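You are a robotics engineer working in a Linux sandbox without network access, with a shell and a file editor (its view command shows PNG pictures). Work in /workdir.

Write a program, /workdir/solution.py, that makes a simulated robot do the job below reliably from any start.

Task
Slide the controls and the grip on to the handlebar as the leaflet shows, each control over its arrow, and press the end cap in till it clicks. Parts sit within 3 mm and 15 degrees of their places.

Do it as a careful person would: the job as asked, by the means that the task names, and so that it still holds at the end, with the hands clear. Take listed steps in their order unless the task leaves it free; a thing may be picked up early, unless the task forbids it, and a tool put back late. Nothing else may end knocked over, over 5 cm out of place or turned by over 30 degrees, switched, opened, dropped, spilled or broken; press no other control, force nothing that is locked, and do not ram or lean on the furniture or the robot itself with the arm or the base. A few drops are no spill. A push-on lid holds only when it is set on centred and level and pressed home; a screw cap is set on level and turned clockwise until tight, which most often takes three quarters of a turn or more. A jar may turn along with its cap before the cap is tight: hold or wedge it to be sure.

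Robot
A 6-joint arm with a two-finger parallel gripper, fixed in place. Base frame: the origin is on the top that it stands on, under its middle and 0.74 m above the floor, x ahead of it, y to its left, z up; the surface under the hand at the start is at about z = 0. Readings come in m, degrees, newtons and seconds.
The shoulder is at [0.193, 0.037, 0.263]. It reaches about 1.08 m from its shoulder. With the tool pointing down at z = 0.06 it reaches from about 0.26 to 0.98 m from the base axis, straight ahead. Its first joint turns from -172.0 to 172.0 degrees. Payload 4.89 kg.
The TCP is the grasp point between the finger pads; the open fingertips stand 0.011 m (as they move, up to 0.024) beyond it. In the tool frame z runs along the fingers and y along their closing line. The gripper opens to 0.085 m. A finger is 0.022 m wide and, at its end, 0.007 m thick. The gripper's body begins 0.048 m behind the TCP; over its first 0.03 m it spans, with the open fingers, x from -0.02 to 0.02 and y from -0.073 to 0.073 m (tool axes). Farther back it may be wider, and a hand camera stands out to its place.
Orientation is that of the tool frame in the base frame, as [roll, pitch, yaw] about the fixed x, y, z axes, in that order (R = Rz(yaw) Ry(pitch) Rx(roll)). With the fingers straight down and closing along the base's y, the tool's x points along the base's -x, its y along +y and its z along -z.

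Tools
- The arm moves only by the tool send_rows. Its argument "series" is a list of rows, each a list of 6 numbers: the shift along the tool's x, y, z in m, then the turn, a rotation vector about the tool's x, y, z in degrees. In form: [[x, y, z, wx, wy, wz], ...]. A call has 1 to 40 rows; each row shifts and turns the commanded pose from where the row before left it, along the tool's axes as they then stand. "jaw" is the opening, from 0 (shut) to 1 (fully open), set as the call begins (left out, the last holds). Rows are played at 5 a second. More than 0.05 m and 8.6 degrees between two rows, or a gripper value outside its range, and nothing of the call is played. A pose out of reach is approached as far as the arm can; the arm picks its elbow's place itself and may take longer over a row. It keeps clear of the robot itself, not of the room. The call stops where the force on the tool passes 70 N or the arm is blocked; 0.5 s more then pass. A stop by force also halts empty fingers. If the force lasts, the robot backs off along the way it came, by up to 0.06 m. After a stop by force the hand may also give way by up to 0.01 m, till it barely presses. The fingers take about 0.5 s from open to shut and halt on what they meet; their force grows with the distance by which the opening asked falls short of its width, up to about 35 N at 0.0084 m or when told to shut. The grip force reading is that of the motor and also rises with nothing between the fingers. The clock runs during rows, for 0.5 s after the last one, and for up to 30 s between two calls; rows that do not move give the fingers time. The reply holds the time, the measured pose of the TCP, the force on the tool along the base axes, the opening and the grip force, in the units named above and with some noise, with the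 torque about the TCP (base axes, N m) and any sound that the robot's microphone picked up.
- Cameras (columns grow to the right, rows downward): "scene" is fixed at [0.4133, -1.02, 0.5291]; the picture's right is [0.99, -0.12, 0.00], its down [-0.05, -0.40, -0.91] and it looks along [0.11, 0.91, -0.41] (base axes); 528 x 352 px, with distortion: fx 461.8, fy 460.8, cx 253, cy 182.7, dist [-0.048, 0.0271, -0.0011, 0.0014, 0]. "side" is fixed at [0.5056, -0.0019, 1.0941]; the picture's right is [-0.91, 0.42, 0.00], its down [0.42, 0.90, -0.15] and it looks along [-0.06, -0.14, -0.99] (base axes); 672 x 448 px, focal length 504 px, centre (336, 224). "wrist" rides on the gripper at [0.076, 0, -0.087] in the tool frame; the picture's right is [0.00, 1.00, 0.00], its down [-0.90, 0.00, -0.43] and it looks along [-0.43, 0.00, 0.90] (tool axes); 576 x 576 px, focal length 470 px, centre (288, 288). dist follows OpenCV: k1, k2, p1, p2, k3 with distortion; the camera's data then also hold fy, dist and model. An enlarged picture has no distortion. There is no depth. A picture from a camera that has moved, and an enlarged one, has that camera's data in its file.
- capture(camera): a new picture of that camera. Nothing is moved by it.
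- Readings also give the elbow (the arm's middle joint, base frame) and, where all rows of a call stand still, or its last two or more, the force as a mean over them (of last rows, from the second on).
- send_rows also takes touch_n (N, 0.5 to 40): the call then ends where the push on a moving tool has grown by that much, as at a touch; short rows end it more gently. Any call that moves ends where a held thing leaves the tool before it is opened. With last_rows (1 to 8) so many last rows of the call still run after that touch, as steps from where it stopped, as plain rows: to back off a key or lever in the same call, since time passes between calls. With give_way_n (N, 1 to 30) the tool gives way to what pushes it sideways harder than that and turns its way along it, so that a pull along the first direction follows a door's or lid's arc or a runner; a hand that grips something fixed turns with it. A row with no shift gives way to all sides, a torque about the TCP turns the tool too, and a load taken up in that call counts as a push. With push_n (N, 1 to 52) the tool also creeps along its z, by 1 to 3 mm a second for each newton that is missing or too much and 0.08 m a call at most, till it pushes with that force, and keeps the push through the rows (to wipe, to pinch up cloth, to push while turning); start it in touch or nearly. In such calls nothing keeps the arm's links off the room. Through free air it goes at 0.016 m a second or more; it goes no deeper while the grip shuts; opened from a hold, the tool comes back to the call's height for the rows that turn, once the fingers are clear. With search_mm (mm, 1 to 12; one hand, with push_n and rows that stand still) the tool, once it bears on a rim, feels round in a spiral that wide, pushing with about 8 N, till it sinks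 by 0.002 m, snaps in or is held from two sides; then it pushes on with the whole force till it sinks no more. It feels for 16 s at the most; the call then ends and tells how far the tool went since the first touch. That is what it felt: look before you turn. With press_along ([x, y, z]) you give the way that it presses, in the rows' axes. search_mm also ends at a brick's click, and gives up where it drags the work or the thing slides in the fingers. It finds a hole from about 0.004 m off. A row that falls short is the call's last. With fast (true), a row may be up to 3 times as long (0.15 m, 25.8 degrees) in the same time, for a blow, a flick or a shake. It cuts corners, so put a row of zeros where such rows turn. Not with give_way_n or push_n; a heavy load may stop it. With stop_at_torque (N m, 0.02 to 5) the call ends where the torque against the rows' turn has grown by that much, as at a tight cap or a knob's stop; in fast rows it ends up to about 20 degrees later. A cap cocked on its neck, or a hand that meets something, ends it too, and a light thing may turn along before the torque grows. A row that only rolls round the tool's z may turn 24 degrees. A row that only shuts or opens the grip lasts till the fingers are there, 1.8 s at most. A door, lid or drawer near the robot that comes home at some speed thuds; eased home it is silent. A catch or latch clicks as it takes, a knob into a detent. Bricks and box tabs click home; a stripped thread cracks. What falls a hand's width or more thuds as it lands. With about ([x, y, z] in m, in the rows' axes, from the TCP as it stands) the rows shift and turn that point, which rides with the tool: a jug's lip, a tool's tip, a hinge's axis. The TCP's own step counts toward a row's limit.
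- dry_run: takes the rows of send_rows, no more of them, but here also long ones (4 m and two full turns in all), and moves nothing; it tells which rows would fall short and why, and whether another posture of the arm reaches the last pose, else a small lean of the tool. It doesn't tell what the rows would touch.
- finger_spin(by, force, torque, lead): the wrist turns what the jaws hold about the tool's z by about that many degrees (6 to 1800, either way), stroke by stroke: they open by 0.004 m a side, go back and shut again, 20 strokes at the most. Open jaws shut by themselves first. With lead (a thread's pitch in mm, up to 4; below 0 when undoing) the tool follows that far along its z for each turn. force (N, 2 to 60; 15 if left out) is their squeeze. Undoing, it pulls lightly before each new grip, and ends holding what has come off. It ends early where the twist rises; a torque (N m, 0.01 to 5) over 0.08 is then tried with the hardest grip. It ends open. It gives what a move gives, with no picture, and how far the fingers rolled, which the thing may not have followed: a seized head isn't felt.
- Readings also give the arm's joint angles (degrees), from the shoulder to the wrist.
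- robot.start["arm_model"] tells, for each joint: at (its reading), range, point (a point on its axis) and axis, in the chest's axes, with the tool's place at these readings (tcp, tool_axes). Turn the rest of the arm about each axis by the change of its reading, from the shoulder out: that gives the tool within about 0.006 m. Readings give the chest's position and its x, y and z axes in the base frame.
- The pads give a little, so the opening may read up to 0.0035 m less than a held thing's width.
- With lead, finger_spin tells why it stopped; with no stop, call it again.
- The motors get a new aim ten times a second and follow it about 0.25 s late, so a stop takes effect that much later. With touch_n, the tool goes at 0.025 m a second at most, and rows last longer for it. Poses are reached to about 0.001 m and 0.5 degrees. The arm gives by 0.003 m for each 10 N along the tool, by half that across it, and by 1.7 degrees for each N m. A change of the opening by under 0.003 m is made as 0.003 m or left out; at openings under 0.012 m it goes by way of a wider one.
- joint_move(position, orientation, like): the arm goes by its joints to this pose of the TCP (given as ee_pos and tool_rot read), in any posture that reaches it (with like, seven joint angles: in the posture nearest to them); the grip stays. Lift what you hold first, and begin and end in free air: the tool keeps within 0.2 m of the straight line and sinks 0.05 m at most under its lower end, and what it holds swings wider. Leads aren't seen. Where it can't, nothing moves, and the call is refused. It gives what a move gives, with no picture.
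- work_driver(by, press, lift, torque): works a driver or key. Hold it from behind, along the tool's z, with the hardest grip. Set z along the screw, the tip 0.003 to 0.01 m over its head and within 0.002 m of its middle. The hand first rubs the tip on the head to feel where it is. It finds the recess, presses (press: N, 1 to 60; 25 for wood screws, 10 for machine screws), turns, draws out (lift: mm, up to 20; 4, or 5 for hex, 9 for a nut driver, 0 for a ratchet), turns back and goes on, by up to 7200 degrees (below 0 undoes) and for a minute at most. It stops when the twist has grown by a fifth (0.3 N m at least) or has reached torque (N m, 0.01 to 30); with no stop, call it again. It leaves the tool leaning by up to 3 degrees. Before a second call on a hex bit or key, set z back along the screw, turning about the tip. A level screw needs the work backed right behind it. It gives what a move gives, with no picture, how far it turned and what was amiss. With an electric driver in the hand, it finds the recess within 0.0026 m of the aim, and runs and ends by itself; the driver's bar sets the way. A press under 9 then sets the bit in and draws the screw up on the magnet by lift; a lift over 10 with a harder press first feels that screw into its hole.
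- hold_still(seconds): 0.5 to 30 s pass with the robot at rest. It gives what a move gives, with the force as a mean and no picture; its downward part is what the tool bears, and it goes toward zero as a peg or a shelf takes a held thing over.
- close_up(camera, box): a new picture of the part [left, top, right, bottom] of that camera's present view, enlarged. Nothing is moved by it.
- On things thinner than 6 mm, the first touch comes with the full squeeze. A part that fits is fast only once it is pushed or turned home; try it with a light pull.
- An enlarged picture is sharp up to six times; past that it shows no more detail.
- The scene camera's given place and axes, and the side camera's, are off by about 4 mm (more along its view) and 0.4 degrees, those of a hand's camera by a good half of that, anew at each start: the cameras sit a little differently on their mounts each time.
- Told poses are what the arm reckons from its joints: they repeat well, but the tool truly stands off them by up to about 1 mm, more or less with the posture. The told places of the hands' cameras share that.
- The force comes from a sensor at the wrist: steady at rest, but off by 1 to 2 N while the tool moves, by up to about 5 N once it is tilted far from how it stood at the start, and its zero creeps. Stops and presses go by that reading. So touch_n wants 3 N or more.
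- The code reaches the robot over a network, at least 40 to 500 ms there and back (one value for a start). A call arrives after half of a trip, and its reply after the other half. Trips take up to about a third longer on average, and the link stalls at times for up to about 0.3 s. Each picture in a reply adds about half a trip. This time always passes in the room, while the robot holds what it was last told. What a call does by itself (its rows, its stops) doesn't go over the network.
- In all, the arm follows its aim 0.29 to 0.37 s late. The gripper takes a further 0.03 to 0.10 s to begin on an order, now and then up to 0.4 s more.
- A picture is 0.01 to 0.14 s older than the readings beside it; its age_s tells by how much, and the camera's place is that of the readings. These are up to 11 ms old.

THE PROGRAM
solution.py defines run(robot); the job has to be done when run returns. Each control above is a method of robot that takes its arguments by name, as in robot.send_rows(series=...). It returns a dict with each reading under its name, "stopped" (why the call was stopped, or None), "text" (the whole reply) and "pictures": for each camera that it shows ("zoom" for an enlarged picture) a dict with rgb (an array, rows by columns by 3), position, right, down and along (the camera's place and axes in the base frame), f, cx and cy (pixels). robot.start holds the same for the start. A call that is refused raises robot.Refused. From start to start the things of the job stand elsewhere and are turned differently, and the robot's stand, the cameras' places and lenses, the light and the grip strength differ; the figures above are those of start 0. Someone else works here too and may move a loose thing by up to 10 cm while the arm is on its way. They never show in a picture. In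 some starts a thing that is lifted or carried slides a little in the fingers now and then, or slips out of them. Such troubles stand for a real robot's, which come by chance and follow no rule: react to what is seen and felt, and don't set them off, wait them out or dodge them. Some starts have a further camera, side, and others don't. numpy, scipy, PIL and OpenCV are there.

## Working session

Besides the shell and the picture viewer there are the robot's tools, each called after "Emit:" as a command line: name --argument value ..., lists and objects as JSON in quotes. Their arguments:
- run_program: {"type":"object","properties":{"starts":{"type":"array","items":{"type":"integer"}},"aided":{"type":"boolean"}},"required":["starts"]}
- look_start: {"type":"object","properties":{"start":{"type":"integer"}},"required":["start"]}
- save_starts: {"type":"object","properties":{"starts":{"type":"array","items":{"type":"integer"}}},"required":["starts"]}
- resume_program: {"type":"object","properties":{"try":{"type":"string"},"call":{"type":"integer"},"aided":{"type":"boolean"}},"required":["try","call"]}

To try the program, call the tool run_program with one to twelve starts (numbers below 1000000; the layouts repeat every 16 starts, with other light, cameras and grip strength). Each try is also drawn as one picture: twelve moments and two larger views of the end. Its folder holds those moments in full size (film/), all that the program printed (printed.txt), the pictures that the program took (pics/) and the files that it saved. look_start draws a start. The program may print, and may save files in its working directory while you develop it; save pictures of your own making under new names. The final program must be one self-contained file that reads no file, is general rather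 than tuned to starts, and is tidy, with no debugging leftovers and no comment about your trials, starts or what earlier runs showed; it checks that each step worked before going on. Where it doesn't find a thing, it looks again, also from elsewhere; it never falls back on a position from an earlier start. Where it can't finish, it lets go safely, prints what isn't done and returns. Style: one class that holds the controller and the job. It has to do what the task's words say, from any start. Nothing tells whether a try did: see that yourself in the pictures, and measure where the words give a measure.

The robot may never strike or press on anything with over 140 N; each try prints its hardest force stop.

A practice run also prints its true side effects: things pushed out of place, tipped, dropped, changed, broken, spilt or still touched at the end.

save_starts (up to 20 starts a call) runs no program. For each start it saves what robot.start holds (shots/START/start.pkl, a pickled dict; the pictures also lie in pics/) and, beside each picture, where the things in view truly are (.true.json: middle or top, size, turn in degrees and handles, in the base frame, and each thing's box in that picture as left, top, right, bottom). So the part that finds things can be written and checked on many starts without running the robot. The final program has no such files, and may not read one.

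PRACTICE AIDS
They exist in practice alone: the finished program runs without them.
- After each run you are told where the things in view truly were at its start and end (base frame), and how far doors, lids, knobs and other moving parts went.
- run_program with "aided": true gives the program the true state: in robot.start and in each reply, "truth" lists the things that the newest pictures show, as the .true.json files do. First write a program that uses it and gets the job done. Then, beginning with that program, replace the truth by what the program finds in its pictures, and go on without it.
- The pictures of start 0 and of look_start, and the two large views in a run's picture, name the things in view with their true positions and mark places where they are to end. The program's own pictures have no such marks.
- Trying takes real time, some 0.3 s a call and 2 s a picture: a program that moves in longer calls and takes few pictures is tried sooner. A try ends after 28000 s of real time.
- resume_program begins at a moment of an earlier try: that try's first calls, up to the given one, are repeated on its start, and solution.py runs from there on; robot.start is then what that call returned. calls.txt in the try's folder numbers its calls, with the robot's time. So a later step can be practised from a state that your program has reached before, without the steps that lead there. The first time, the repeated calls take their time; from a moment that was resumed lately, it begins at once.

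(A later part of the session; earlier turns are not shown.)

```bash
cd /workdir; ls; ls src dev runs; cat dev/build.sh; cat src/a_geom.py
```

```text
dev
pics
runs
shots
solution.py
src
start0
dev:
base.py
build.sh
debug.py
e1.py
e2.py
e3.py
e4.py
kin.py
lay.py
mont.py
t1.py
t10.py
t11.py
t12.py
t2.py
t3.py
t4.py
t5.py
t6.py
t7.py
t8.py
t9.py
util.py
vis.py

runs:
002_start2
003_start6
004_start0
005_start7
006_start3
007_start2

src:
a_geom.py
b_vision.py
c_arm.py
d_job.py
e_job.py
#!/bin/bash
cd /workdir; cat src/[a-y]_*.py > solution.py; [ "$1" != final ] && cat dev/debug.py $1 >> solution.py; python3 -c "import ast;ast.parse(open('/workdir/solution.py').read())"; wc -l solution.py
"""Fit the handlebar kit: display, bell, brake lever, throttle, collar, grip and end cap.

Poses are 4x4 matrices in metres; shapes are written in millimetres.  A part's frame has its
origin in the middle of its bore's lower end, z along the bore and x towards its body.  The
stand's frame lies on the table under the bar, with x along the THROTTLE arrow.
"""
import functools
import itertools
from types import SimpleNamespace

import cv2
import numpy as np
from numpy.linalg import inv, norm
from scipy.spatial import ConvexHull, cKDTree
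from scipy.spatial.transform import Rotation

MM = 0.001
UP = np.array([0.0, 0.0, 1.0])


# ------------------------------------------------------------------------------------ poses

def frame(origin=(0, 0, 0), axes=np.eye(3)):
    pose = np.eye(4)
    pose[:3, :3], pose[:3, 3] = axes, origin
    return pose


def turn(x=0.0, y=0.0, z=0.0):
    """The pose turned by this rotation vector, in degrees."""
    return frame(axes=cv2.Rodrigues(np.radians([x, y, z], dtype=float))[0])


def twist(step):
    """The pose of a shift (m) and a rotation vector (degrees), as in a row."""
    return frame(step[:3]) @ turn(*step[3:6])


def step_between(start, end):
    """The shift and the rotation vector from one pose to another, in the first one's axes."""
    change = inv(start) @ end
    return np.r_[change[:3, 3], Rotation.from_matrix(change[:3, :3]).as_rotvec(degrees=True)]


def apply(pose, points):
    return np.asarray(points) @ pose[:3, :3].T + pose[:3, 3]


def raised(pose, height):
    return frame(height * UP) @ pose


def heading(vector):
    return np.degrees(np.arctan2(vector[1], vector[0]))


def angle(a, b):
    return np.degrees(np.arccos(np.clip(np.dot(a, b) / (norm(a) * norm(b)), -1, 1)))


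def swing(a, b):
    """The shortest turn that takes direction a to direction b."""
    axis = np.cross(a, b)
    return turn(*angle(a, b) * (axis / norm(axis) if norm(axis) > 1e-9 else np.array([0, 1, 0])))


def hand_axes(azimuth, lean):
    """A hand with its camera towards the azimuth and its body leaning away from that side."""
    return turn(z=azimuth) @ turn(x=180) @ turn(y=lean)


# ----------------------------------------------------------------------------------- shapes

PLAIN, BLACK, YELLOW, BROWN, RED, BLUE, GREEN, GREY = range(8)


def block(x, y, z, colour, bevel=0.0):
    """A box with rounded edges, as a list of one convex piece."""
    ball = np.array([d for d in itertools.product((-1, 0, 1), repeat=3) if any(d)], float)
    ball *= bevel / norm(ball, axis=1, keepdims=True)
    core = itertools.product(*[(low + bevel, high - bevel) for low, high in (x, y, z)])
    return [(np.concatenate([corner + ball for corner in core]), colour)]


def circle(radius, z, count=32):
    around = np.linspace(0, 2 * np.pi, count + 1)
    return np.c_[radius * np.cos(around), radius * np.sin(around), np.full(count + 1, z)]


def lathe(profile, colour, place=np.eye(4)):
    """A convex body of revolution from (radius, height) pairs."""
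    return [(apply(place, np.concatenate([circle(r, z) for r, z in profile])), colour)]


def tube(inner, outer, height, colour):
    rims = np.array([circle(r, z) for r in (inner, outer) for z in (0, height)])
    return [(rims[:, k:k + 2].reshape(-1, 3), colour) for k in range(rims.shape[1] - 1)]


def strip(path, half_x, half_y, colour):
    """A bent bar along (x, z) points."""
    cuts = [[(x + a, b, z) for a in (-half_x, half_x) for b in (-half_y, half_y)] for x, z in path]
    return [(np.array(low + high, float), colour) for low, high in zip(cuts, cuts[1:])]


def solid(*groups, spacing=2.5):
    """Join convex pieces into a shape with corners for drawing and skin points for touching."""
    corners, colours, skin = [], [], []
    for points, colour in itertools.chain(*groups):
        points = np.unique(np.round(points, 3), axis=0)
        hull = ConvexHull(points)
        corners.append(points[hull.vertices] * MM)
        colours.append(colour)
        for a, b, c in points[hull.simplices]:
            n = int(max(norm(b - a), norm(c - a), norm(c - b)) / spacing) + 1
            i, j = np.triu_indices(n + 1)
            skin.append(a + np.outer(i / n, b - a) + np.outer(1 - j / n, c - a))
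    skin = np.concatenate(skin)
    skin = skin[np.unique(np.round(skin / spacing), axis=0, return_index=True)[1]] * MM
    ends = np.cumsum([0] + [len(c) for c in corners])
    coloured = np.concatenate([c for c, colour in zip(corners, colours) if colour != GREY] or corners)
    return SimpleNamespace(
        corners=np.concatenate(corners), spans=list(zip(ends, ends[1:])), colours=colours,
        centres=np.array([c.mean(0) for c in corners]), skin=skin,
        middle=(coloured.min(0) + coloured.max(0)) / 2, radius=norm(np.ptp(coloured, axis=0)) / 2)


def clamp(height):
    """The clamp ring that three of the controls share, with its screw lug."""
    return tube(11.4, 15.3, height, BLACK) + block((-21, -14), (-4.8, 4.8), (1, height - 1), BLACK, 1)


def arrow(azimuth, colour):
    """One quarter of the stand's label: an arrow and the dark border beyond it."""
    flat = [(x, y, z) for x, y in ((24.3, -15), (24.3, 15), (45, 0)) for z in (20.9, 21)]
    pieces = [(np.array(flat), colour)] + block((70, 72), (-72, 72), (20.9, 21), BLACK) \
        + block((72, 73), (-73, 73), (20.9, 21), GREY)
    return [(apply(turn(z=azimuth), points), shade) for points, shade in pieces]


SHAPES = {
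    "display": solid(clamp(18), block((14, 24), (-15.5, 15.5), (0, 18), BLACK, 1.5),
                     block((23.5, 36.3), (-21, 21), (0, 34), BLACK, 3)),
    "bell": solid(clamp(14), block((14, 32), (-6.5, 6.5), (0, 9), BLACK, 1.5),
                  lathe([(11, 0), (11, 9)], BLACK, frame((40, 0, 0))),
                  lathe([(17, 9), (17, 12.5), (14.3, 20), (4, 23.5)], YELLOW, frame((40, 0, 0)))),
    "lever": solid(clamp(20), block((14, 56), (-7.5, 7.5), (0, 20), BLACK, 1.5),
                   lathe([(5, 7), (5, 19.5)], YELLOW, frame((28, 0, 10)) @ turn(x=-90)),
                   strip([(50, 20), (57.5, 40), (52.5, 85), (60, 110), (65, 129)], 5, 6, GREY)),
    "throttle": solid(tube(11.4, 19.3, 22, BLACK), block((18, 32), (-5.5, 5.5), (0, 20), BLACK, 1.5),
                      block((31.5, 50.5), (-10.8, 10.8), (0, 20), BLUE, 3.5)),
    "collar": solid(tube(11.4, 17.3, 10, RED)),
    "grip": solid(lathe([(16, 0), (16, 6)], BROWN), lathe([(15.5, 6), (15.5, 84)], BROWN),
                  lathe([(16, 84), (16, 90)], BROWN)),
    "cap": solid(lathe([(7.5, 0), (8, 17)], RED), lathe([(16, 17), (16, 22.5), (14.5, 24)], RED)),
}
ARROWS = {BLUE: 0, BLACK: 90, YELLOW: 180, GREEN: 270}
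BAR = solid(lathe([(21, 21), (21, 49)], GREY), lathe([(11.1, 49), (11.1, 226)], GREY))
LABEL = solid(*[arrow(azimuth, colour) for colour, azimuth in ARROWS.items()], spacing=50)
BORE = solid(lathe([(9, 225.9), (9, 226)], BLACK))
BAR_TOP = 226 * MM
ROUND = ("collar", "grip", "cap")
MARK = {"display": BLACK, "bell": YELLOW, "lever": BLACK, "throttle": BLUE,
        "collar": RED, "grip": BROWN, "cap": RED}
# The ways a part can lie, each as the direction of its own frame that is then on top.
RESTS = {
    "display": [(0, 0, 1), (-1, 0, 0), (0, 1, 0), (0, -1, 0), (-0.4, 0, -1), (1, 0, -0.5)],
    "bell": [(0, 0, 1), (0.2, 0, -1), (0, 1, 0), (0, -1, 0)],
    "lever": [(0, 0, 1), (0, 1, 0.1), (0, -1, 0.1)],
    "throttle": [(0, 0, 1), (0.2, 1, 0), (0.2, -1, 0)],
    "collar": [(0, 0, 1), (1, 0, 0)],
    "grip": [(0, 0, 1), (1, 0, 0)],
    "cap": [(0, 0, 1), (0, 0, -1), (1, 0, 0.5)],
}
# Ways to set down a part that is too far over to be stood up in one move.
HALFWAY = {"display": [(-1, 0, 0)], "bell": [(1, 0, 0.4)], "cap": [(1, 0, 0.45), (1, 0, 0.2)]}
```

```bash
cd /workdir; cat src/b_vision.py
```

```text
# ----------------------------------------------------------------------------------- vision

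def make_view(picture, white=None, distance=0.5):
    """Sort a picture's pixels by colour.  distance is roughly how far off the things are."""
    rgb = cv2.GaussianBlur(picture["rgb"].astype(np.float32), (0, 0), 0.7)
    if white is None:
        white = np.percentile(rgb.reshape(-1, 3), 80, axis=0)
    rgb *= (np.mean(white) / white).astype(np.float32)
    hue, saturation, value = cv2.split(cv2.cvtColor(rgb, cv2.COLOR_RGB2HSV))
    small = cv2.resize(value, None, fx=1 / 8, fy=1 / 8, interpolation=cv2.INTER_AREA)
    span = int(0.05 * picture["f"] / distance / 8) | 1
    light = cv2.blur(cv2.morphologyEx(small, cv2.MORPH_CLOSE, np.ones((span, span))), (span, span))
    light = cv2.resize(np.maximum(light, 0.55 * np.percentile(small, 85)), value.shape[::-1])
    vivid = (saturation > 0.36) & (saturation * value > 0.1 * light)
    labels = np.select(
        [vivid & ((hue < 13) | (hue > 335)), vivid & (hue < 33), vivid & (hue < 65) & (saturation > 0.45),
         vivid & (hue > 95) & (hue < 175), vivid & (hue > 190) & (hue < 250), value < 0.36 * light],
        [RED, BROWN, YELLOW, GREEN, BLUE, BLACK], PLAIN).astype(np.uint8)
    red, green, blue = cv2.split(rgb)
    warm = (red - blue) / (red + blue + 0.1 * light)
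    ruddy = (red - green) / (red + green + 0.1 * light)
    signals = {BLACK: -np.minimum(value / light, 0.8) / 0.5, YELLOW: warm / 0.45, BROWN: warm / 0.3,
               BLUE: -warm / 0.45, RED: ruddy / 0.5, GREEN: -ruddy / 0.3}
    axes = np.c_[picture["right"], picture["down"], picture["along"]]
    return SimpleNamespace(
        pose=frame(picture["position"], axes), f=picture["f"], raw=picture["rgb"], labels=labels, signals=signals,
        centre=np.array([picture["cx"], picture["cy"]]) - 0.5, hidden=np.zeros_like(labels))


def project(view, points):
    """Pixels and depths of points of the base frame."""
    local = (np.asarray(points) - view.pose[:3, 3]) @ view.pose[:3, :3]
    depth = np.maximum(local[..., 2], 0.005)
    return view.centre + view.f * local[..., :2] / depth[..., None], depth


def on_level(view, pixel, height):
    """The point at this height that the pixel shows."""
    ray = view.pose[:3, :3] @ np.r_[(pixel - view.centre) / view.f, 1]
    return view.pose[:3, 3] + ray * (height - view.pose[2, 3]) / min(ray[2], -0.05)


def sample(image, pixels, outside=0):
    grid = np.asarray(pixels, np.float32).reshape(len(pixels), -1, 2)
    blend = cv2.INTER_NEAREST if image.dtype == np.uint8 else cv2.INTER_LINEAR
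    return cv2.remap(image, grid, None, blend, borderValue=outside).reshape(np.shape(pixels)[:-1] + image.shape[2:])


def draw(shape, pose, view, size=None):
    """The shape's colours as the view would show them, and each piece's outline as corner numbers."""
    canvas = np.zeros(size or view.labels.shape, np.uint8)
    pixels = project(view, apply(pose, shape.corners))[0].astype(np.float32)
    fine = np.round(pixels * 16).astype(np.int32)
    outlines = {}
    for k in np.argsort(-project(view, apply(pose, shape.centres))[1]):
        first, last = shape.spans[k]
        outlines[k] = first + cv2.convexHull(pixels[first:last], returnPoints=False)[:, 0]
        cv2.fillConvexPoly(canvas, fine[outlines[k]], shape.colours[k], shift=4)
    return canvas, outlines


def grown(mask, pixels):
    width = 2 * max(1, int(round(pixels))) + 1
    return cv2.dilate((mask > 0).astype(np.uint8), np.ones((width, width), np.uint8))


def edge_matches(shape, pose, view, reach):
    """Points of the shape's outline, their normals and the picture's edges within reach of them."""
    canvas, outlines = draw(shape, pose, view)
    pixels, depth = project(view, apply(pose, shape.corners))
    scale = view.f / np.median(depth)
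    a = np.concatenate(list(outlines.values()))
    b = np.concatenate([np.roll(o, -1) for o in outlines.values()])
    colours = np.concatenate([np.full(len(o), shape.colours[k]) for k, o in outlines.items()])
    along = pixels[b] - pixels[a]
    length = norm(along, axis=1) + 1e-9
    marks = np.r_[0, np.cumsum(length)]
    spots = np.arange(0.5, marks[-1], max(2.0, 1.2 * MM * scale))
    side = np.searchsorted(marks, spots) - 1
    share = ((spots - marks[side]) / length[side])[:, None]
    points = shape.corners[a[side]] * (1 - share) + shape.corners[b[side]] * share
    normals = along[side][:, ::-1] * [1, -1] / length[side, None]
    at = project(view, apply(pose, points))[0]
    colours = colours[side]
    keep = (sample(canvas, at + 2.2 * normals, 1) == 0) & (sample(canvas, at - normals) == colours)
    keep &= (sample(view.hidden, at, 1) == 0) & (colours != GREY)
    points, normals, at, colours = points[keep], normals[keep], at[keep], colours[keep]
    found, strength = at.copy(), np.zeros(len(at))
    pitch = max(1.0, reach * scale / 30)
    half = int(np.ceil(max(reach * scale / pitch, 2))) + 3
    offsets = np.arange(-half, half + 1) * pitch
    for colour in set(colours):
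        rows = np.flatnonzero(colours == colour)
        lines = at[rows, None] + offsets[:, None] * normals[rows, None]
        profile = sample(view.signals[colour], lines, np.nan)
        drop = np.nan_to_num(profile[:, :-4] + profile[:, 1:-3] - profile[:, 3:-1] - profile[:, 4:]) / 2
        drop *= sample(view.hidden, lines[:, 2:-2], 1) == 0
        nearness = 1 - 0.5 * (offsets[2:-2] / offsets[-1]) ** 2
        peak = 1 + np.argmax((drop * nearness)[:, 1:-1], axis=1)
        before, top, after = (drop[np.arange(len(rows)), peak + k] for k in (-1, 0, 1))
        between = np.clip((after - before) / np.maximum(4 * top - 2 * before - 2 * after, 1e-6), -1, 1)
        found[rows] += (offsets[peak + 2] + between * pitch)[:, None] * normals[rows]
        strength[rows] = np.clip((top - 0.12) / 0.3, 0, 1)
    return SimpleNamespace(points=points, normals=normals, found=found, strength=strength, scale=scale)


def refine(shape, pose, views, play, reaches=(6, 4, 2.5, 1.5, 1, 0.7), axes=np.eye(3), lens=False):
    """Fit the shape's outline to the views' edges.

    play is how far the pose may be off (mm and degrees, along the axes) and reaches how far
    each round looks (mm).  With lens, the camera's error on its mount is fitted too.  Gives the
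    pose, the share of the outline that lies on an edge, and the camera's error.
    """
    play = np.r_[play, [2, 2, 2, 0.3, 0.3, 0.3] * lens] * np.tile([MM] * 3 + [1] * 3, 1 + lens)
    guess = np.zeros(len(play))
    pivot = frame(apply(pose, shape.middle), axes)

    def state(x):
        fix = twist(x[6:] * play[6:]) if lens else np.eye(4)
        return pivot @ twist(x[:6] * play[:6]) @ inv(pivot) @ pose, fix

    def gaps(x):
        placed, fix = state(x)
        return np.concatenate([
            np.sum(m.normals * (project(v, apply(v.pose @ inv(v.pose @ fix) @ placed, m.points))[0]
                                - m.found), axis=1) / m.scale for v, m in zip(views, matches)])

    for reach in np.array(reaches) * MM:
        placed, fix = state(guess)
        matches = [edge_matches(shape, v.pose @ inv(v.pose @ fix) @ placed, v, reach) for v in views]
        strength = np.concatenate([m.strength for m in matches])
        if strength.sum() < 12:
            return pose, 0.0, np.eye(4)
        for _ in range(3):
            gap = gaps(guess)
            slope = np.array([gaps(guess + d) - gap for d in 0.01 * np.eye(len(play))]).T / 0.01
            weight = strength / (1 + (gap / (0.35 * reach)) ** 2) / (0.6 * reach) ** 2
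            guess -= np.linalg.solve(slope.T * weight @ slope + np.eye(len(play)), slope.T * weight @ gap + guess)
    near = np.maximum(0.5 * MM, np.concatenate([np.full(len(m.points), 1 / m.scale) for m in matches]))
    placed, fix = state(guess)
    return placed, float(np.mean((strength > 0.2) & (np.abs(gaps(guess)) < near))), fix


def find_label(view):
    """The best match of the stand's coloured arrows in a view: its merit and the stand's pose."""
    cell = 2.5 * MM
    x, y = np.meshgrid(*[np.arange(-1.0, 1.0, cell)] * 2)
    labels = sample(view.labels, project(view, np.dstack([x, y, np.full_like(x, 21 * MM)]))[0])
    spots = {}
    for colour, weight in ((GREEN, 0.6), (BLUE, 0.3), (YELLOW, 0.3)):
        mask = (labels == colour).astype(np.float32)
        spots[colour] = weight * np.maximum(cv2.blur(mask, (5, 5)) - 1.5 * cv2.blur(mask, (23, 23)), 0)
    best = (0.0, np.eye(4))
    for yaw in range(0, 360, 5):
        offsets = {c: np.round(turn(z=yaw + ARROWS[c])[:2, 0] * 31 * MM / cell).astype(int) for c in spots}
        merit = sum(np.roll(spots[c], -offsets[c], (1, 0)) for c in spots)
        at = np.unravel_index(np.argmax(merit), merit.shape)
        if merit[at] > best[0]:
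            best = (float(merit[at]), frame((x[at], y[at], 0)) @ turn(z=yaw))
    return best


def agreement(canvas, labels, hidden):
    """How well a drawn shape covers pixels of its colours and no others, at each place in a window."""
    size = np.sqrt(np.count_nonzero(canvas))
    filled = cv2.morphologyEx(grown(canvas, 0), cv2.MORPH_CLOSE, np.ones((int(size * 0.7) | 1,) * 2),
                              borderType=cv2.BORDER_CONSTANT, borderValue=0)
    rim = (grown(canvas, 0.2 * size) > 0) & (filled == 0)
    bore = (filled > 0) & (grown(canvas, 0) == 0)
    total, merit = 0.0, 0.0
    for colour in set(np.unique(canvas)) - {PLAIN, GREY}:
        weight = 1.0 if colour == BLACK else 2.0
        want = canvas == colour
        total += weight * want.sum()
        kernel = weight * (want - 0.8 * (rim | (bore & (colour != BLACK))) - 0.8 * ((canvas > 0) & ~want
                                                                                 & (colour != BLACK)))
        seen = np.where(hidden > 0, 0.3, labels == colour)
        merit = merit + cv2.matchTemplate(seen.astype(np.float32), kernel.astype(np.float32), cv2.TM_CCORR)
    return merit / max(total, 1)


def find_part(name, view, place, level, rests):
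    """Try the part in these ways of lying near a place: (merit, rest, pose), best first."""
    shape, found = SHAPES[name], []
    pixel, depth = project(view, place)
    shrink = depth / view.f / (1.1 * MM)
    span, slack = int(shape.radius / MM) + 12, 28
    reach = np.arange(-span - slack, span + slack + 1) / shrink
    window = pixel + np.dstack(np.meshgrid(reach, reach))
    labels, hidden = sample(view.labels, window), sample(view.hidden, window, 1)
    small = SimpleNamespace(pose=view.pose, f=view.f * shrink, centre=(view.centre - pixel) * shrink + span)
    for up in rests:
        for yaw in range(0, 360, 360 if name in ROUND and not any(up[:2]) else 15):
            pose = resting(shape, up, yaw, place, level)
            canvas = draw(shape, pose, small, (2 * span + 1,) * 2)[0]
            _, merit, _, at = cv2.minMaxLoc(agreement(canvas, labels, hidden))
            height = apply(pose, shape.middle)[2]
            slid = on_level(view, pixel + (np.array(at) - slack) / shrink, height) - on_level(view, pixel, height)
            found.append((merit, up, frame(slid) @ pose))
    return sorted(found, key=lambda match: -match[0])


def resting(shape, up, yaw, place, level):
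    """The shape lying with its own direction up on top, its middle over the place."""
    pose = turn(z=yaw) @ swing(up, UP)
    middle = apply(pose, shape.middle)
    lowest = apply(pose, shape.corners)[:, 2].min()
    return frame((place[0] - middle[0], place[1] - middle[1], level - lowest)) @ pose


def blobs(view, colour):
    """Where patches of this colour lie, taken to be at about a part's height."""
    mask = ((view.labels == colour) & (view.hidden == 0)).astype(np.uint8)
    thickness = cv2.distanceTransform(cv2.morphologyEx(mask, cv2.MORPH_CLOSE, np.ones((3, 3))), cv2.DIST_L2, 3)
    scale = view.f / view.pose[2, 3]
    weight = cv2.GaussianBlur(grown(thickness > 1.8 * MM * scale, 0).astype(np.float32), (0, 0), 0.012 * scale)
    places = []
    while len(places) < 14:
        _, most, _, at = cv2.minMaxLoc(weight)
        if most < 0.08:
            break
        places.append(on_level(view, np.array(at), 0.02))
        cv2.circle(weight, at, int(0.045 * scale), 0, -1)
    return places
```

```bash
cd /workdir; cat src/c_arm.py
```

```text
# ----------------------------------------------------------------------------- arm and hand

SHOULDER = np.array([0.06, 0.0, 0.263])
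UPPER_ARM, FOREARM, WRIST_SIDE, WRIST_LINK, HAND_LENGTH = 0.425, 0.392, 0.134, 0.1, 0.242
JOINT_RANGE = np.array([[-167, 167], [-92, 109], [14, 158], [-63, 270], [12, 168], [-171, 171]])
OPEN = 0.085
CAMERA_SLANT = 25.5


def arm_at(joints):
    """The tool's pose at these joint angles, and balls (x, y, z, radius) that cover the arm."""
    swivel, lift, bend, pitch, side, roll = np.radians(joints)
    out = np.array([np.cos(swivel), np.sin(swivel), 0])
    left = np.array([-out[1], out[0], 0])
    elbow = SHOULDER + UPPER_ARM * (np.sin(lift) * out + np.cos(lift) * UP)
    forward = np.sin(lift + bend) * out + np.cos(lift + bend) * UP
    wrist = elbow + FOREARM * forward
    slope = lift + bend - pitch
    link = np.cos(slope) * out - np.sin(slope) * UP
    normal = np.sin(slope) * out + np.cos(slope) * UP
    z = np.cos(side) * left - np.sin(side) * normal
    across = np.sin(side) * left + np.cos(side) * normal
    x = -np.cos(roll) * link + np.sin(roll) * across
    y = np.cos(roll) * across + np.sin(roll) * link
    knee = wrist + WRIST_SIDE * left
    palm = knee + WRIST_LINK * link
    limbs = [(elbow + 0.138 * left, (SHOULDER + elbow) / 2 + 0.138 * left, 0.068, 4),
             (elbow, wrist + 0.02 * forward, 0.066, 10), (wrist, knee, 0.062, 4),
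             (knee - 0.02 * link, palm - 0.02 * z, 0.058, 4), (palm, palm + 0.11 * z, 0.048, 5)]
    balls = np.concatenate([np.linspace([*a, r], [*b, r], n) for a, b, r, n in limbs])
    return frame(palm + HAND_LENGTH * z, np.c_[x, y, z]), balls


def joints_for(tool):
    """The joint angles, elbow up, that put the tool at this pose; None if it is out of reach."""
    x, z = tool[:3, 0], tool[:3, 2]
    palm = tool[:3, 3] - HAND_LENGTH * z - SHOULDER
    if norm(palm[:2]) < 0.2:
        return None
    swivel = np.arctan2(palm[1], palm[0]) - np.arcsin(WRIST_SIDE / norm(palm[:2]))
    out = np.array([np.cos(swivel), np.sin(swivel), 0])
    left = np.array([-out[1], out[0], 0])
    side = np.arccos(np.clip(z @ left, -1, 1))
    slope = np.arctan2(-z @ out, -z[2])
    link = np.cos(slope) * out - np.sin(slope) * UP
    roll = np.arctan2(-x @ np.cross(z, link), -x @ link)
    wrist = palm - WRIST_LINK * link
    cosine = ((wrist @ out) ** 2 + wrist[2] ** 2 - UPPER_ARM ** 2 - FOREARM ** 2) / (2 * UPPER_ARM * FOREARM)
    if abs(cosine) >= 1:
        return None
    bend = np.arccos(cosine)
    lift = np.arctan2(wrist @ out, wrist[2]) - np.arctan2(FOREARM * np.sin(bend), UPPER_ARM + FOREARM * cosine)
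    joints = np.degrees([swivel, lift, bend, lift + bend - slope, side, roll])
    return joints if np.all((joints > JOINT_RANGE[:, 0]) & (joints < JOINT_RANGE[:, 1])) else None


def fingertip(opening):
    """How far the fingertips stand beyond the TCP."""
    return (24 - 0.925 * (57.15 - np.sqrt(57.15 ** 2 - (opening / MM / 2 - 5) ** 2))) * MM


@functools.lru_cache(maxsize=None)
def hand_at(opening):
    """Boxes that cover the hand, points on them, and the fingers alone as points and as a shape."""
    gap, tip = opening / MM / 2, fingertip(opening) / MM
    finger = np.array([[(-11, 11), (gap, gap + 7), (tip - 37.5, tip)],
                       [(-10, 10), (gap + 7, gap + 14), (tip - 37.5, tip - 7)],
                       [(-15, 15), (gap + 2, gap + 26), (tip - 55, tip - 37.5)]])
    mirrored = finger.copy()
    mirrored[:, 1] = -finger[:, 1, ::-1]
    knuckle = 63 + gap / 4
    boxes = np.concatenate([finger, mirrored, [
        [(-20, 20), (-knuckle, knuckle), (-95, tip - 70)], [(-20, 20), (-gap - 34, gap + 34), (-60, tip - 55)],
        [(-38, 38), (-38, 38), (-130, -88)], [(-56, -30), (-19, 19), (-120, -80)],
        [(35, 65), (-8, 8), (-125, -98)], [(62, 90), (-16, 16), (-115, -80)], [(62, 100), (-16, 16), (-115, -92)]]])

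    def edges(chosen, count):
        corners = np.array([list(itertools.product(*box)) for box in chosen]) * MM
        pairs = [(i, i | bit) for i in range(8) for bit in (1, 2, 4) if not i & bit]
        return np.concatenate([np.linspace(corners[:, i], corners[:, j], count).reshape(-1, 3) for i, j in pairs])

    tips = np.unique(edges(boxes[[0, 1, 3, 4]], 5), axis=0)
    tips = tips[tips[:, 2] > (tip - 20) * MM]
    return SimpleNamespace(
        boxes=boxes * MM, tips=tips, points=np.r_[tips, np.unique(edges(boxes, 3), axis=0)],
        shape=solid(*[block(*box, GREY) for box in boxes[:8]], spacing=200))


def box_gaps(points, boxes):
    """Each point's distance from the nearest of the boxes, below zero inside one."""
    beyond = np.maximum(boxes[:, :, 0] - points[:, None], points[:, None] - boxes[:, :, 1])
    outside = np.sqrt(np.sum(np.maximum(beyond, 0) ** 2, axis=2))
    return np.min(outside + np.minimum(beyond.max(axis=2), 0), axis=1)


# Table, board, back wall and side wall in the kit's frame; the stand's plate in its own; the
# leaflet leaning behind the board; the robot's pedestal and mast in the base frame.
BENCH = np.array([[(-2, 2), (-2, 2), (-1, 0)], [(-0.3115, 0.3115), (-0.1315, 0.1115), (-1, 0.009)],
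                  [(-2, 2), (0.33, 1), (0, 2)], [(0.6, 1), (-2, 2), (0, 2)], [(-1, -0.55), (-0.02, 1), (0, 0.13)]])
PLATE = np.array([[(-0.074, 0.074), (-0.074, 0.074), (-1, 0.021)]])
LEAFLET = np.array([[(-0.55, -0.02), (0, 0.4), (-0.1, 0.335)]])
LEAFLET_POSE = frame((0, 0.128, 0)) @ turn(x=-34)
PEDESTAL = np.array([[(-0.13, 0.16), (-0.23, 0.135), (0, 0.105)], [(-0.13, -0.04), (-0.225, -0.135), (0, 2)],
                     [(-0.03, 0.15), (-0.09, 0.09), (0, 0.34)]])


# ----------------------------------------------------------------------------------- grasps

def pinch(centre, closing, width, *contact):
    """Two opposite places on a part: their middle, the closing line, and where the pads bear (mm)."""
    line = np.concatenate([np.linspace(a, b, 21) for a, b in zip(contact[::2], contact[1::2])])
    return SimpleNamespace(centre=np.array(centre) * MM, closing=np.array(closing, float),
                           width=width * MM, contact=line * MM)


def round_pinches(width, low, high, centre, azimuths=(0,)):
    return [pinch((0, 0, centre), turn(z=a)[:3, 1], width, (0, 0, low), (0, 0, high)) for a in azimuths]


ASKEW = (0, -20, 20, -38, 38)
PINCHES = {
    "display": [pinch((30, 0, 21), (0, 1, 0), 42, (27, 0, 3), (27, 0, 31), (33, 0, 3), (33, 0, 31))]
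    + round_pinches(30.6, 0, 18, 9),
    "bell": round_pinches(30.6, 0, 14, 7, ASKEW),
    "lever": round_pinches(30.6, 0, 20, 10, ASKEW)
    + [pinch((55, 0, 62), (1, 0, 0.11), 9, (55, -5, 50), (55, 5, 74))],
    "throttle": round_pinches(38.6, 0, 22, 11, ASKEW),
    "collar": round_pinches(34.6, 0, 10, 5),
    "grip": round_pinches(32, 0, 90, 76) + round_pinches(31, 0, 90, 45),
    "cap": round_pinches(32, 17, 23, 22),
}


@functools.lru_cache(maxsize=None)
def grasps(name):
    """(pinch, the tool's pose in the part's frame) for the ways in which the hand fits round a part."""
    found = []
    for where in PINCHES[name]:
        y = where.closing / norm(where.closing)
        x = np.cross(y, -UP) / norm(np.cross(y, -UP))
        hand = hand_at(round(where.width + 0.003, 4))
        for side, lean in itertools.product((0, 180), np.arange(-180, 180, 7.5)):
            if side and name in ROUND:
                continue
            tool = frame(where.centre, np.c_[x, y, np.cross(x, y)]) @ turn(z=side) @ turn(y=lean)
            tool = tool @ frame((0, 0, 0.0095 - fingertip(where.width)))
            if abs(lean) < 70:
                lowest = 0.018 if name == "cap" else 0.002
                tool = raised(tool, max(0, lowest - apply(tool, hand.tips)[:, 2].min()))
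            if box_gaps(apply(inv(tool), SHAPES[name].skin), hand.boxes).min() > 0.7 * MM:
                found.append((where, tool))
    return found


def bearing(where, tool):
    """How long a stretch of the part (mm) the pads bear on, with the tool at this pose on it."""
    x, _, z = apply(inv(tool), where.contact).T
    covered = where.contact[(np.abs(x) < 0.0105) & (z < fingertip(where.width) - 0.5 * MM) & (z > -0.014)]
    return norm(np.ptp(covered, axis=0)) / MM if len(covered) else 0.0


def twins(name, pose):
    """The poses that can't be told from this one."""
    if name not in ROUND:
        return [pose]
    up = pose[2, :3]
    if norm(up[:2]) > 0.05:
        pose = pose @ turn(z=heading(up))
    ends = [pose]
    if name != "cap":
        ends.append(pose @ frame(2 * SHAPES[name].middle * UP) @ turn(y=180))
    return [end @ turn(z=yaw) for end in ends for yaw in range(0, 360, 30)]
```

```bash
cd /workdir; cat src/d_job.py
```

```text
# -------------------------------------------------------------------------------------- job

ORDER = ("display", "bell", "lever", "throttle", "collar", "grip", "cap")
# Each part's place on the bar: the height of its lower end, and the arrow that it points along.
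SEATS = {"display": (49, 270), "bell": (67, 180), "lever": (81, 90), "throttle": (101, 0),
         "collar": (123, 0), "grip": (133, 0), "cap": (209, 0)}
STILL = [0.0] * 6


class HandlebarFitter:
    """Finds the kit with the cameras and fits its parts one by one.

    A step that doesn't work out raises RuntimeError; the part is then put down and looked for anew.
    """

    def __init__(self, robot):
        self.robot = robot
        self.read(robot.start)
        camera = robot.start["pictures"]["wrist"]
        self.lens = inv(self.tool) @ make_view(camera).pose
        self.focal, self.pixels = camera["f"], camera["rgb"].shape[0]
        self.lens_fix = np.eye(4)
        self.white = None
        self.jaw = OPEN
        self.kit = self.stand = None
        self.loose, self.fitted = {}, {}
        self.held = None
        self.survey_count = 0

    # ---- moving

    def read(self, reply):
        self.reply = reply
        self.tool = frame(reply["ee_pos"], Rotation.from_euler("xyz", reply["tool_rot"], degrees=True).as_matrix())
        self.joints = np.array(reply["joint angles"])[[0, 1, 3, 4, 5, 6]]
        self.force = np.array(reply["contact_force"])

    def send(self, rows, **options):
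        """Play rows; gives why they were stopped, if they were."""
        for first in range(0, len(rows), 40):
            self.read(self.robot.send_rows(series=[[float(v) for v in row] for row in rows[first:first + 40]],
                                           **options))
            if self.reply["stopped"]:
                return self.reply["stopped"]
        return None

    def slide(self, goal, stride=0.02, **options):
        """Go straight to a pose; gives why the move was stopped, if it was."""
        change = step_between(self.tool, goal)
        count = int(max(norm(change[:3]) / stride, norm(change[3:]) / 6)) + 1
        poses = [self.tool @ twist(change * k / count) for k in range(count + 1)]
        return self.send([step_between(a, b) for a, b in zip(poses, poses[1:])], **options)

    def settle(self, goal):
        """Go straight to a pose and trim what is left over."""
        for _ in range(4):
            if self.slide(goal, 0.012):
                raise RuntimeError("the hand met something")
            left = step_between(self.tool, goal)
            if norm(left[:3]) < 0.4 * MM and norm(left[3:]) < 0.3:
                return

    def set_jaw(self, opening):
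        self.jaw = round(min(opening, OPEN), 3)
        self.send([STILL] * 4, jaw=self.jaw / OPEN)

    def travel(self, goal):
        """Go to a pose by a way that keeps clear of everything known."""
        way = self.route(self.joints, joints_for(goal))
        if way is None:
            raise RuntimeError("there is no free way for the arm")
        rows, last = [], self.tool
        for start, end in zip(way, way[1:]):
            for count in itertools.count(1):
                poses = [arm_at(joints)[0] for joints in np.linspace(start, end, count + 1)[1:]]
                steps = np.array([step_between(a, b) for a, b in zip([last] + poses, poses)])
                if norm(steps[:, :3], axis=1).max() < 0.04 and norm(steps[:, 3:], axis=1).max() < 8:
                    break
            rows += [*steps, STILL]
            last = poses[-1]
        stopped = self.send(rows)
        if stopped or norm(step_between(self.tool, goal)[:3]) > 0.006:
            raise RuntimeError(f"the arm didn't arrive ({stopped})")

    # ---- keeping clear

    def things(self, without=None, close=None):
        """Points on the bar and the parts, with the room to leave round each.  close is (name, pose)."""
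        sets = [(apply(self.stand, BAR.skin), 0)]
        sets += [(apply(pose, SHAPES[n].skin), 0) for n, pose in self.fitted.items() if n != without]
        sets += [(apply(pose, SHAPES[n].skin), 0.004) for n, pose in self.loose.items() if n != without]
        if close:
            sets.append((apply(close[1], SHAPES[close[0]].skin), 0))
        points = np.concatenate([p for p, _ in sets])
        return SimpleNamespace(points=points, tree=cKDTree(points),
                               room=np.concatenate([np.full(len(p), room) for p, room in sets]))

    def floor(self, points, spread=0.0):
        """The height of the table, the board or the stand's plate under the points."""
        level = np.zeros(np.shape(points)[:-1])
        for pose, box in ((self.kit, BENCH[1]), (self.stand, PLATE[0])):
            local = apply(inv(pose), points)[..., :2]
            level = np.where(np.all((local > box[:2, 0] - spread) & (local < box[:2, 1] + spread), axis=-1),
                             box[2, 1], level)
        return level

    def room_gaps(self, points):
        return np.min([box_gaps(apply(inv(pose), points), boxes) for pose, boxes in (
            (self.kit, BENCH), (self.stand, PLATE), (self.kit @ LEAFLET_POSE, LEAFLET), (np.eye(4), PEDESTAL))], axis=0)

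    def clearance(self, joints, opening, things, load=None):
        """The least gap between the arm, the hand or its load and anything else."""
        if joints is None:
            return -1.0
        tool, balls = arm_at(joints)
        hand = hand_at(round(opening, 3))
        local = apply(inv(tool), things.points)
        near = np.all((local > (-0.08, -0.1, -0.15)) & (local < (0.125, 0.1, 0.05)), axis=1)
        gaps = [0.025, self.room_gaps(apply(tool, hand.points)).min(),
                np.min(self.room_gaps(balls[:, :3]) - balls[:, 3]),
                np.min(things.tree.query(balls[:, :3], distance_upper_bound=0.1)[0] - balls[:, 3]),
                np.min(box_gaps(local[near], hand.boxes) - things.room[near], initial=1),
                np.min(box_gaps(apply(inv(tool), balls[:13, :3]), hand.boxes) - balls[:13, 3])]
        if load is not None:
            carried = apply(tool, load)
            gaps += [self.room_gaps(carried).min(), things.tree.query(carried, distance_upper_bound=0.03)[0].min()]
        return min(gaps)

    def free_line(self, start, end, opening, things, margin=1.4 * MM):
        """Whether the hand can go straight from one pose to another."""
        change = step_between(start, end)
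        return all(self.clearance(joints_for(start @ twist(change * k)), opening, things) > margin
                   for k in np.linspace(0, 1, int(norm(change[:3]) / 0.012) + 2))

    def load(self):
        return apply(self.held.pose, SHAPES[self.held.name].skin[::6]) if self.held else None

    def route(self, start, goal):
        """Joint angles to pass through: straight there, or with the arm lifted on the way."""
        if goal is None:
            return None
        things, load = self.things(), self.load()
        opening = self.held.width if self.held else self.jaw

        def gap(joints):
            inside = np.all((joints > JOINT_RANGE[:, 0] - 2) & (joints < JOINT_RANGE[:, 1] + 2))
            return self.clearance(joints if inside else None, opening, things, load)

        ends = [(joints, gap(joints) - MM) for joints in (start, goal)]

        @functools.lru_cache(maxsize=None)
        def free(a, b):
            for joints in np.linspace(a, b, int(np.max(np.abs(np.subtract(b, a)) * (1, 1, 1, 0.4, 0.4, 0.2)) / 1.2) + 2):
                wanted = min(0.018, *(least + 0.001 * np.abs(joints - end).max() for end, least in ends))
                if gap(joints) < wanted:
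                    return False
            return True

        lifts = [np.array([0, -a, b, b - a, 0, 0]) for a, b in
                 ((0, 0), (8, 0), (16, 0), (10, -14), (26, 0), (20, -25), (36, 0), (30, 25), (45, 10))]
        ways = [[start, start + a, goal + b, goal] for a, b in itertools.product(lifts, repeat=2)]
        ways.sort(key=lambda way: np.abs(np.diff(way, axis=0) * (1, 1, 1, 0.6, 0.6, 0.6)).max(axis=1).sum())
        middle = (start + goal) / 2
        chance = np.random.default_rng(0)
        ways += [[start, start + lifts[k % 3], middle + chance.normal((0, -25, 0, -25, 0, 0), (15, 15, 20, 25, 20, 40)),
                  goal + lifts[k // 3 % 3], goal] for k in range(45)]
        for way in ways:
            way = [tuple(joints) for k, joints in enumerate(way) if k == 0 or np.any(joints != way[k - 1])]
            if all(gap(np.array(joints)) > 0.01 for joints in way[1:-1]) and all(map(free, way, way[1:])):
                return way
        return None

    # ---- looking

    def aim(self, point, distance, azimuth, slant):
        """The tool's pose that looks at a point from this azimuth, slant degrees off the vertical."""
        camera = hand_axes(azimuth, CAMERA_SLANT - slant) @ self.lens
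        camera[:3, 3] = point - distance * camera[:3, 2]
        return camera @ inv(self.lens)

    def look_from(self, point, distance, slant, avoid=(), prefer=None, without=None):
        """Bring the camera to a free place with a free view of the point; gives the azimuth taken."""
        things, others = self.things(), self.things(without)
        options = []
        for azimuth, (further, steeper) in itertools.product(range(0, 360, 15), ((0, 0), (0.05, 0.15), (0.12, 0.4))):
            tool = self.aim(point, distance + further, azimuth, slant * (1 - steeper))
            joints = joints_for(tool)
            if joints is None:
                continue
            sight = np.linspace(point, (tool @ self.lens)[:3, 3], 24)[4:]
            cost = np.abs((joints - self.joints) * (1, 1, 1, 0.6, 0.6, 0.5)).max() + 900 * further
            cost += 8000 * max(0, 0.03 - others.tree.query(sight)[0].min()) + 200 * (self.room_gaps(sight).min() < 0.005)
            cost += sum(3 * max(0, 85 - abs((azimuth - used + 180) % 360 - 180)) for used in avoid)
            if prefer is not None:
                cost += 3 * abs((azimuth - prefer + 180) % 360 - 180)
            options.append((cost, azimuth, tool, joints))
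        for _, azimuth, tool, joints in sorted(options, key=lambda option: option[0]):
            if self.clearance(joints, self.jaw, things) > 0.02 and self.route(self.joints, joints):
                self.travel(tool)
                return azimuth
        raise RuntimeError("the camera can't get a view")

    def picture(self, point=None, size=None):
        """A view by the hand's camera, enlarged to this size round a point if one is given."""
        if point is None:
            picture, distance = self.robot.capture(camera="wrist")["pictures"]["wrist"], self.tool[2, 3] + 0.1
        else:
            local = apply(inv(self.tool @ self.lens), point)
            distance = local[2]
            half = int(np.clip(self.focal * size / distance / 2, self.pixels / 12, self.pixels / 2))
            u, v = np.clip(self.pixels / 2 + self.focal * local[:2] / distance, half, self.pixels - half).astype(int)
            box = [int(edge) for edge in (u - half, v - half, u + half, v + half)]
            picture = self.robot.close_up(camera="wrist", box=box)["pictures"]["zoom"]
        view = make_view(picture, self.white, distance)
        view.pose = view.pose @ self.lens_fix
        view.tool = view.pose @ inv(self.lens)
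        fingers = hand_at(round(float(self.reply["opening"]), 3)).shape
        view.fingers = view.hidden = grown(draw(fingers, view.tool, view)[0], 0.004 * view.f)
        return view

    def mask(self, view, without=None):
        """Mark what the fingers, the stand and the other parts cover in a view."""
        view.hidden = view.fingers.copy()
        others = [(SHAPES[n], pose) for n, pose in {**self.loose, **self.fitted}.items() if n != without]
        for shape, pose in [(BAR, self.stand)] + [(LABEL, self.stand)] * (without in SHAPES) + others:
            if apply(inv(view.pose) @ pose, shape.corners)[:, 2].min() > 0.01:
                view.hidden |= grown(draw(shape, pose, view)[0], 0.006 * view.f)
        return view

    # ---- finding the stand

    def glimpses(self):
        """Views in which the stand may show, the cheapest first."""
        for picture in self.robot.start["pictures"].values():
            yield make_view(picture, distance=1.0)
        for camera, picture in self.robot.start["pictures"].items():
            if camera != "wrist":
                height, width = picture["rgb"].shape[:2]
                white = np.percentile(picture["rgb"].reshape(-1, 3), 80, axis=0)
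                tiles = sorted(itertools.product((-1.5, -0.5, 0.5, 1.5), repeat=2), key=norm)
                for x, y in [(0, 0)] + tiles:
                    box = [int(size * (0.5 + 0.21 * at + 0.17 * side))
                           for side in (-1, 1) for size, at in ((width, x), (height, y))]
                    yield make_view(self.robot.close_up(camera=camera, box=box)["pictures"]["zoom"], white, 1.0)
        outward = self.tool[:3, 3] * (1, 1, 0) / norm(self.tool[:2, 3])
        self.slide(raised(self.tool, 0.5 - self.tool[2, 3]), 0.03)
        for azimuth in range(-150, 151, 50):
            self.slide(frame(0.42 * outward + 0.5 * UP) @ hand_axes(heading(outward) + 160 + azimuth, 0), 0.03)
            yield self.picture()

    def find_stand(self):
        """Find the stand, then fit its label from several sides; that also trues the hand's camera."""
        for view in self.glimpses():
            merit, self.stand = find_label(view)
            if merit > 0.6:
                break
        else:
            raise RuntimeError("the stand isn't to be seen")
        self.kit = self.stand
        label = apply(self.stand, (0, 0, 0.021))
        self.look_from(label + self.stand[:3, :3] @ (0.05, 0.05, 0), 0.5, 0)
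        view = self.picture()
        merit, stand = find_label(view)
        if merit < 0.55:
            raise RuntimeError("the stand isn't where it seemed to be")
        self.kit = self.stand = refine(LABEL, stand, [self.mask(view)], (5, 5, 0.1, 0.1, 0.1, 5), (8, 5, 3, 2))[0]
        blank = apply(self.stand, [(x, y, 0.021) for x in (-0.05, 0.05) for y in (-0.05, 0.05)])
        self.white = np.median(sample(view.raw, project(view, blank)[0]), axis=0)
        views, used = [], []
        for slant in (12, 30, 30, 12):
            used.append(self.look_from(apply(self.stand, (0, 0, 0.021)), 0.33, slant, used))
            views.append(self.mask(self.picture(apply(self.stand, (0, 0, 0.021)), 0.22)))
        stand, share, self.lens_fix = refine(LABEL, self.stand, views, (5, 5, 0.2, 0.03, 0.03, 5), lens=True)
        if share < 0.5:
            raise RuntimeError("the stand's label can't be made out")
        self.lens = self.lens @ self.lens_fix
        self.kit = self.stand = frame(stand[:3, 3] * (1, 1, 0)) @ turn(z=heading(stand[:3, 0]))
```

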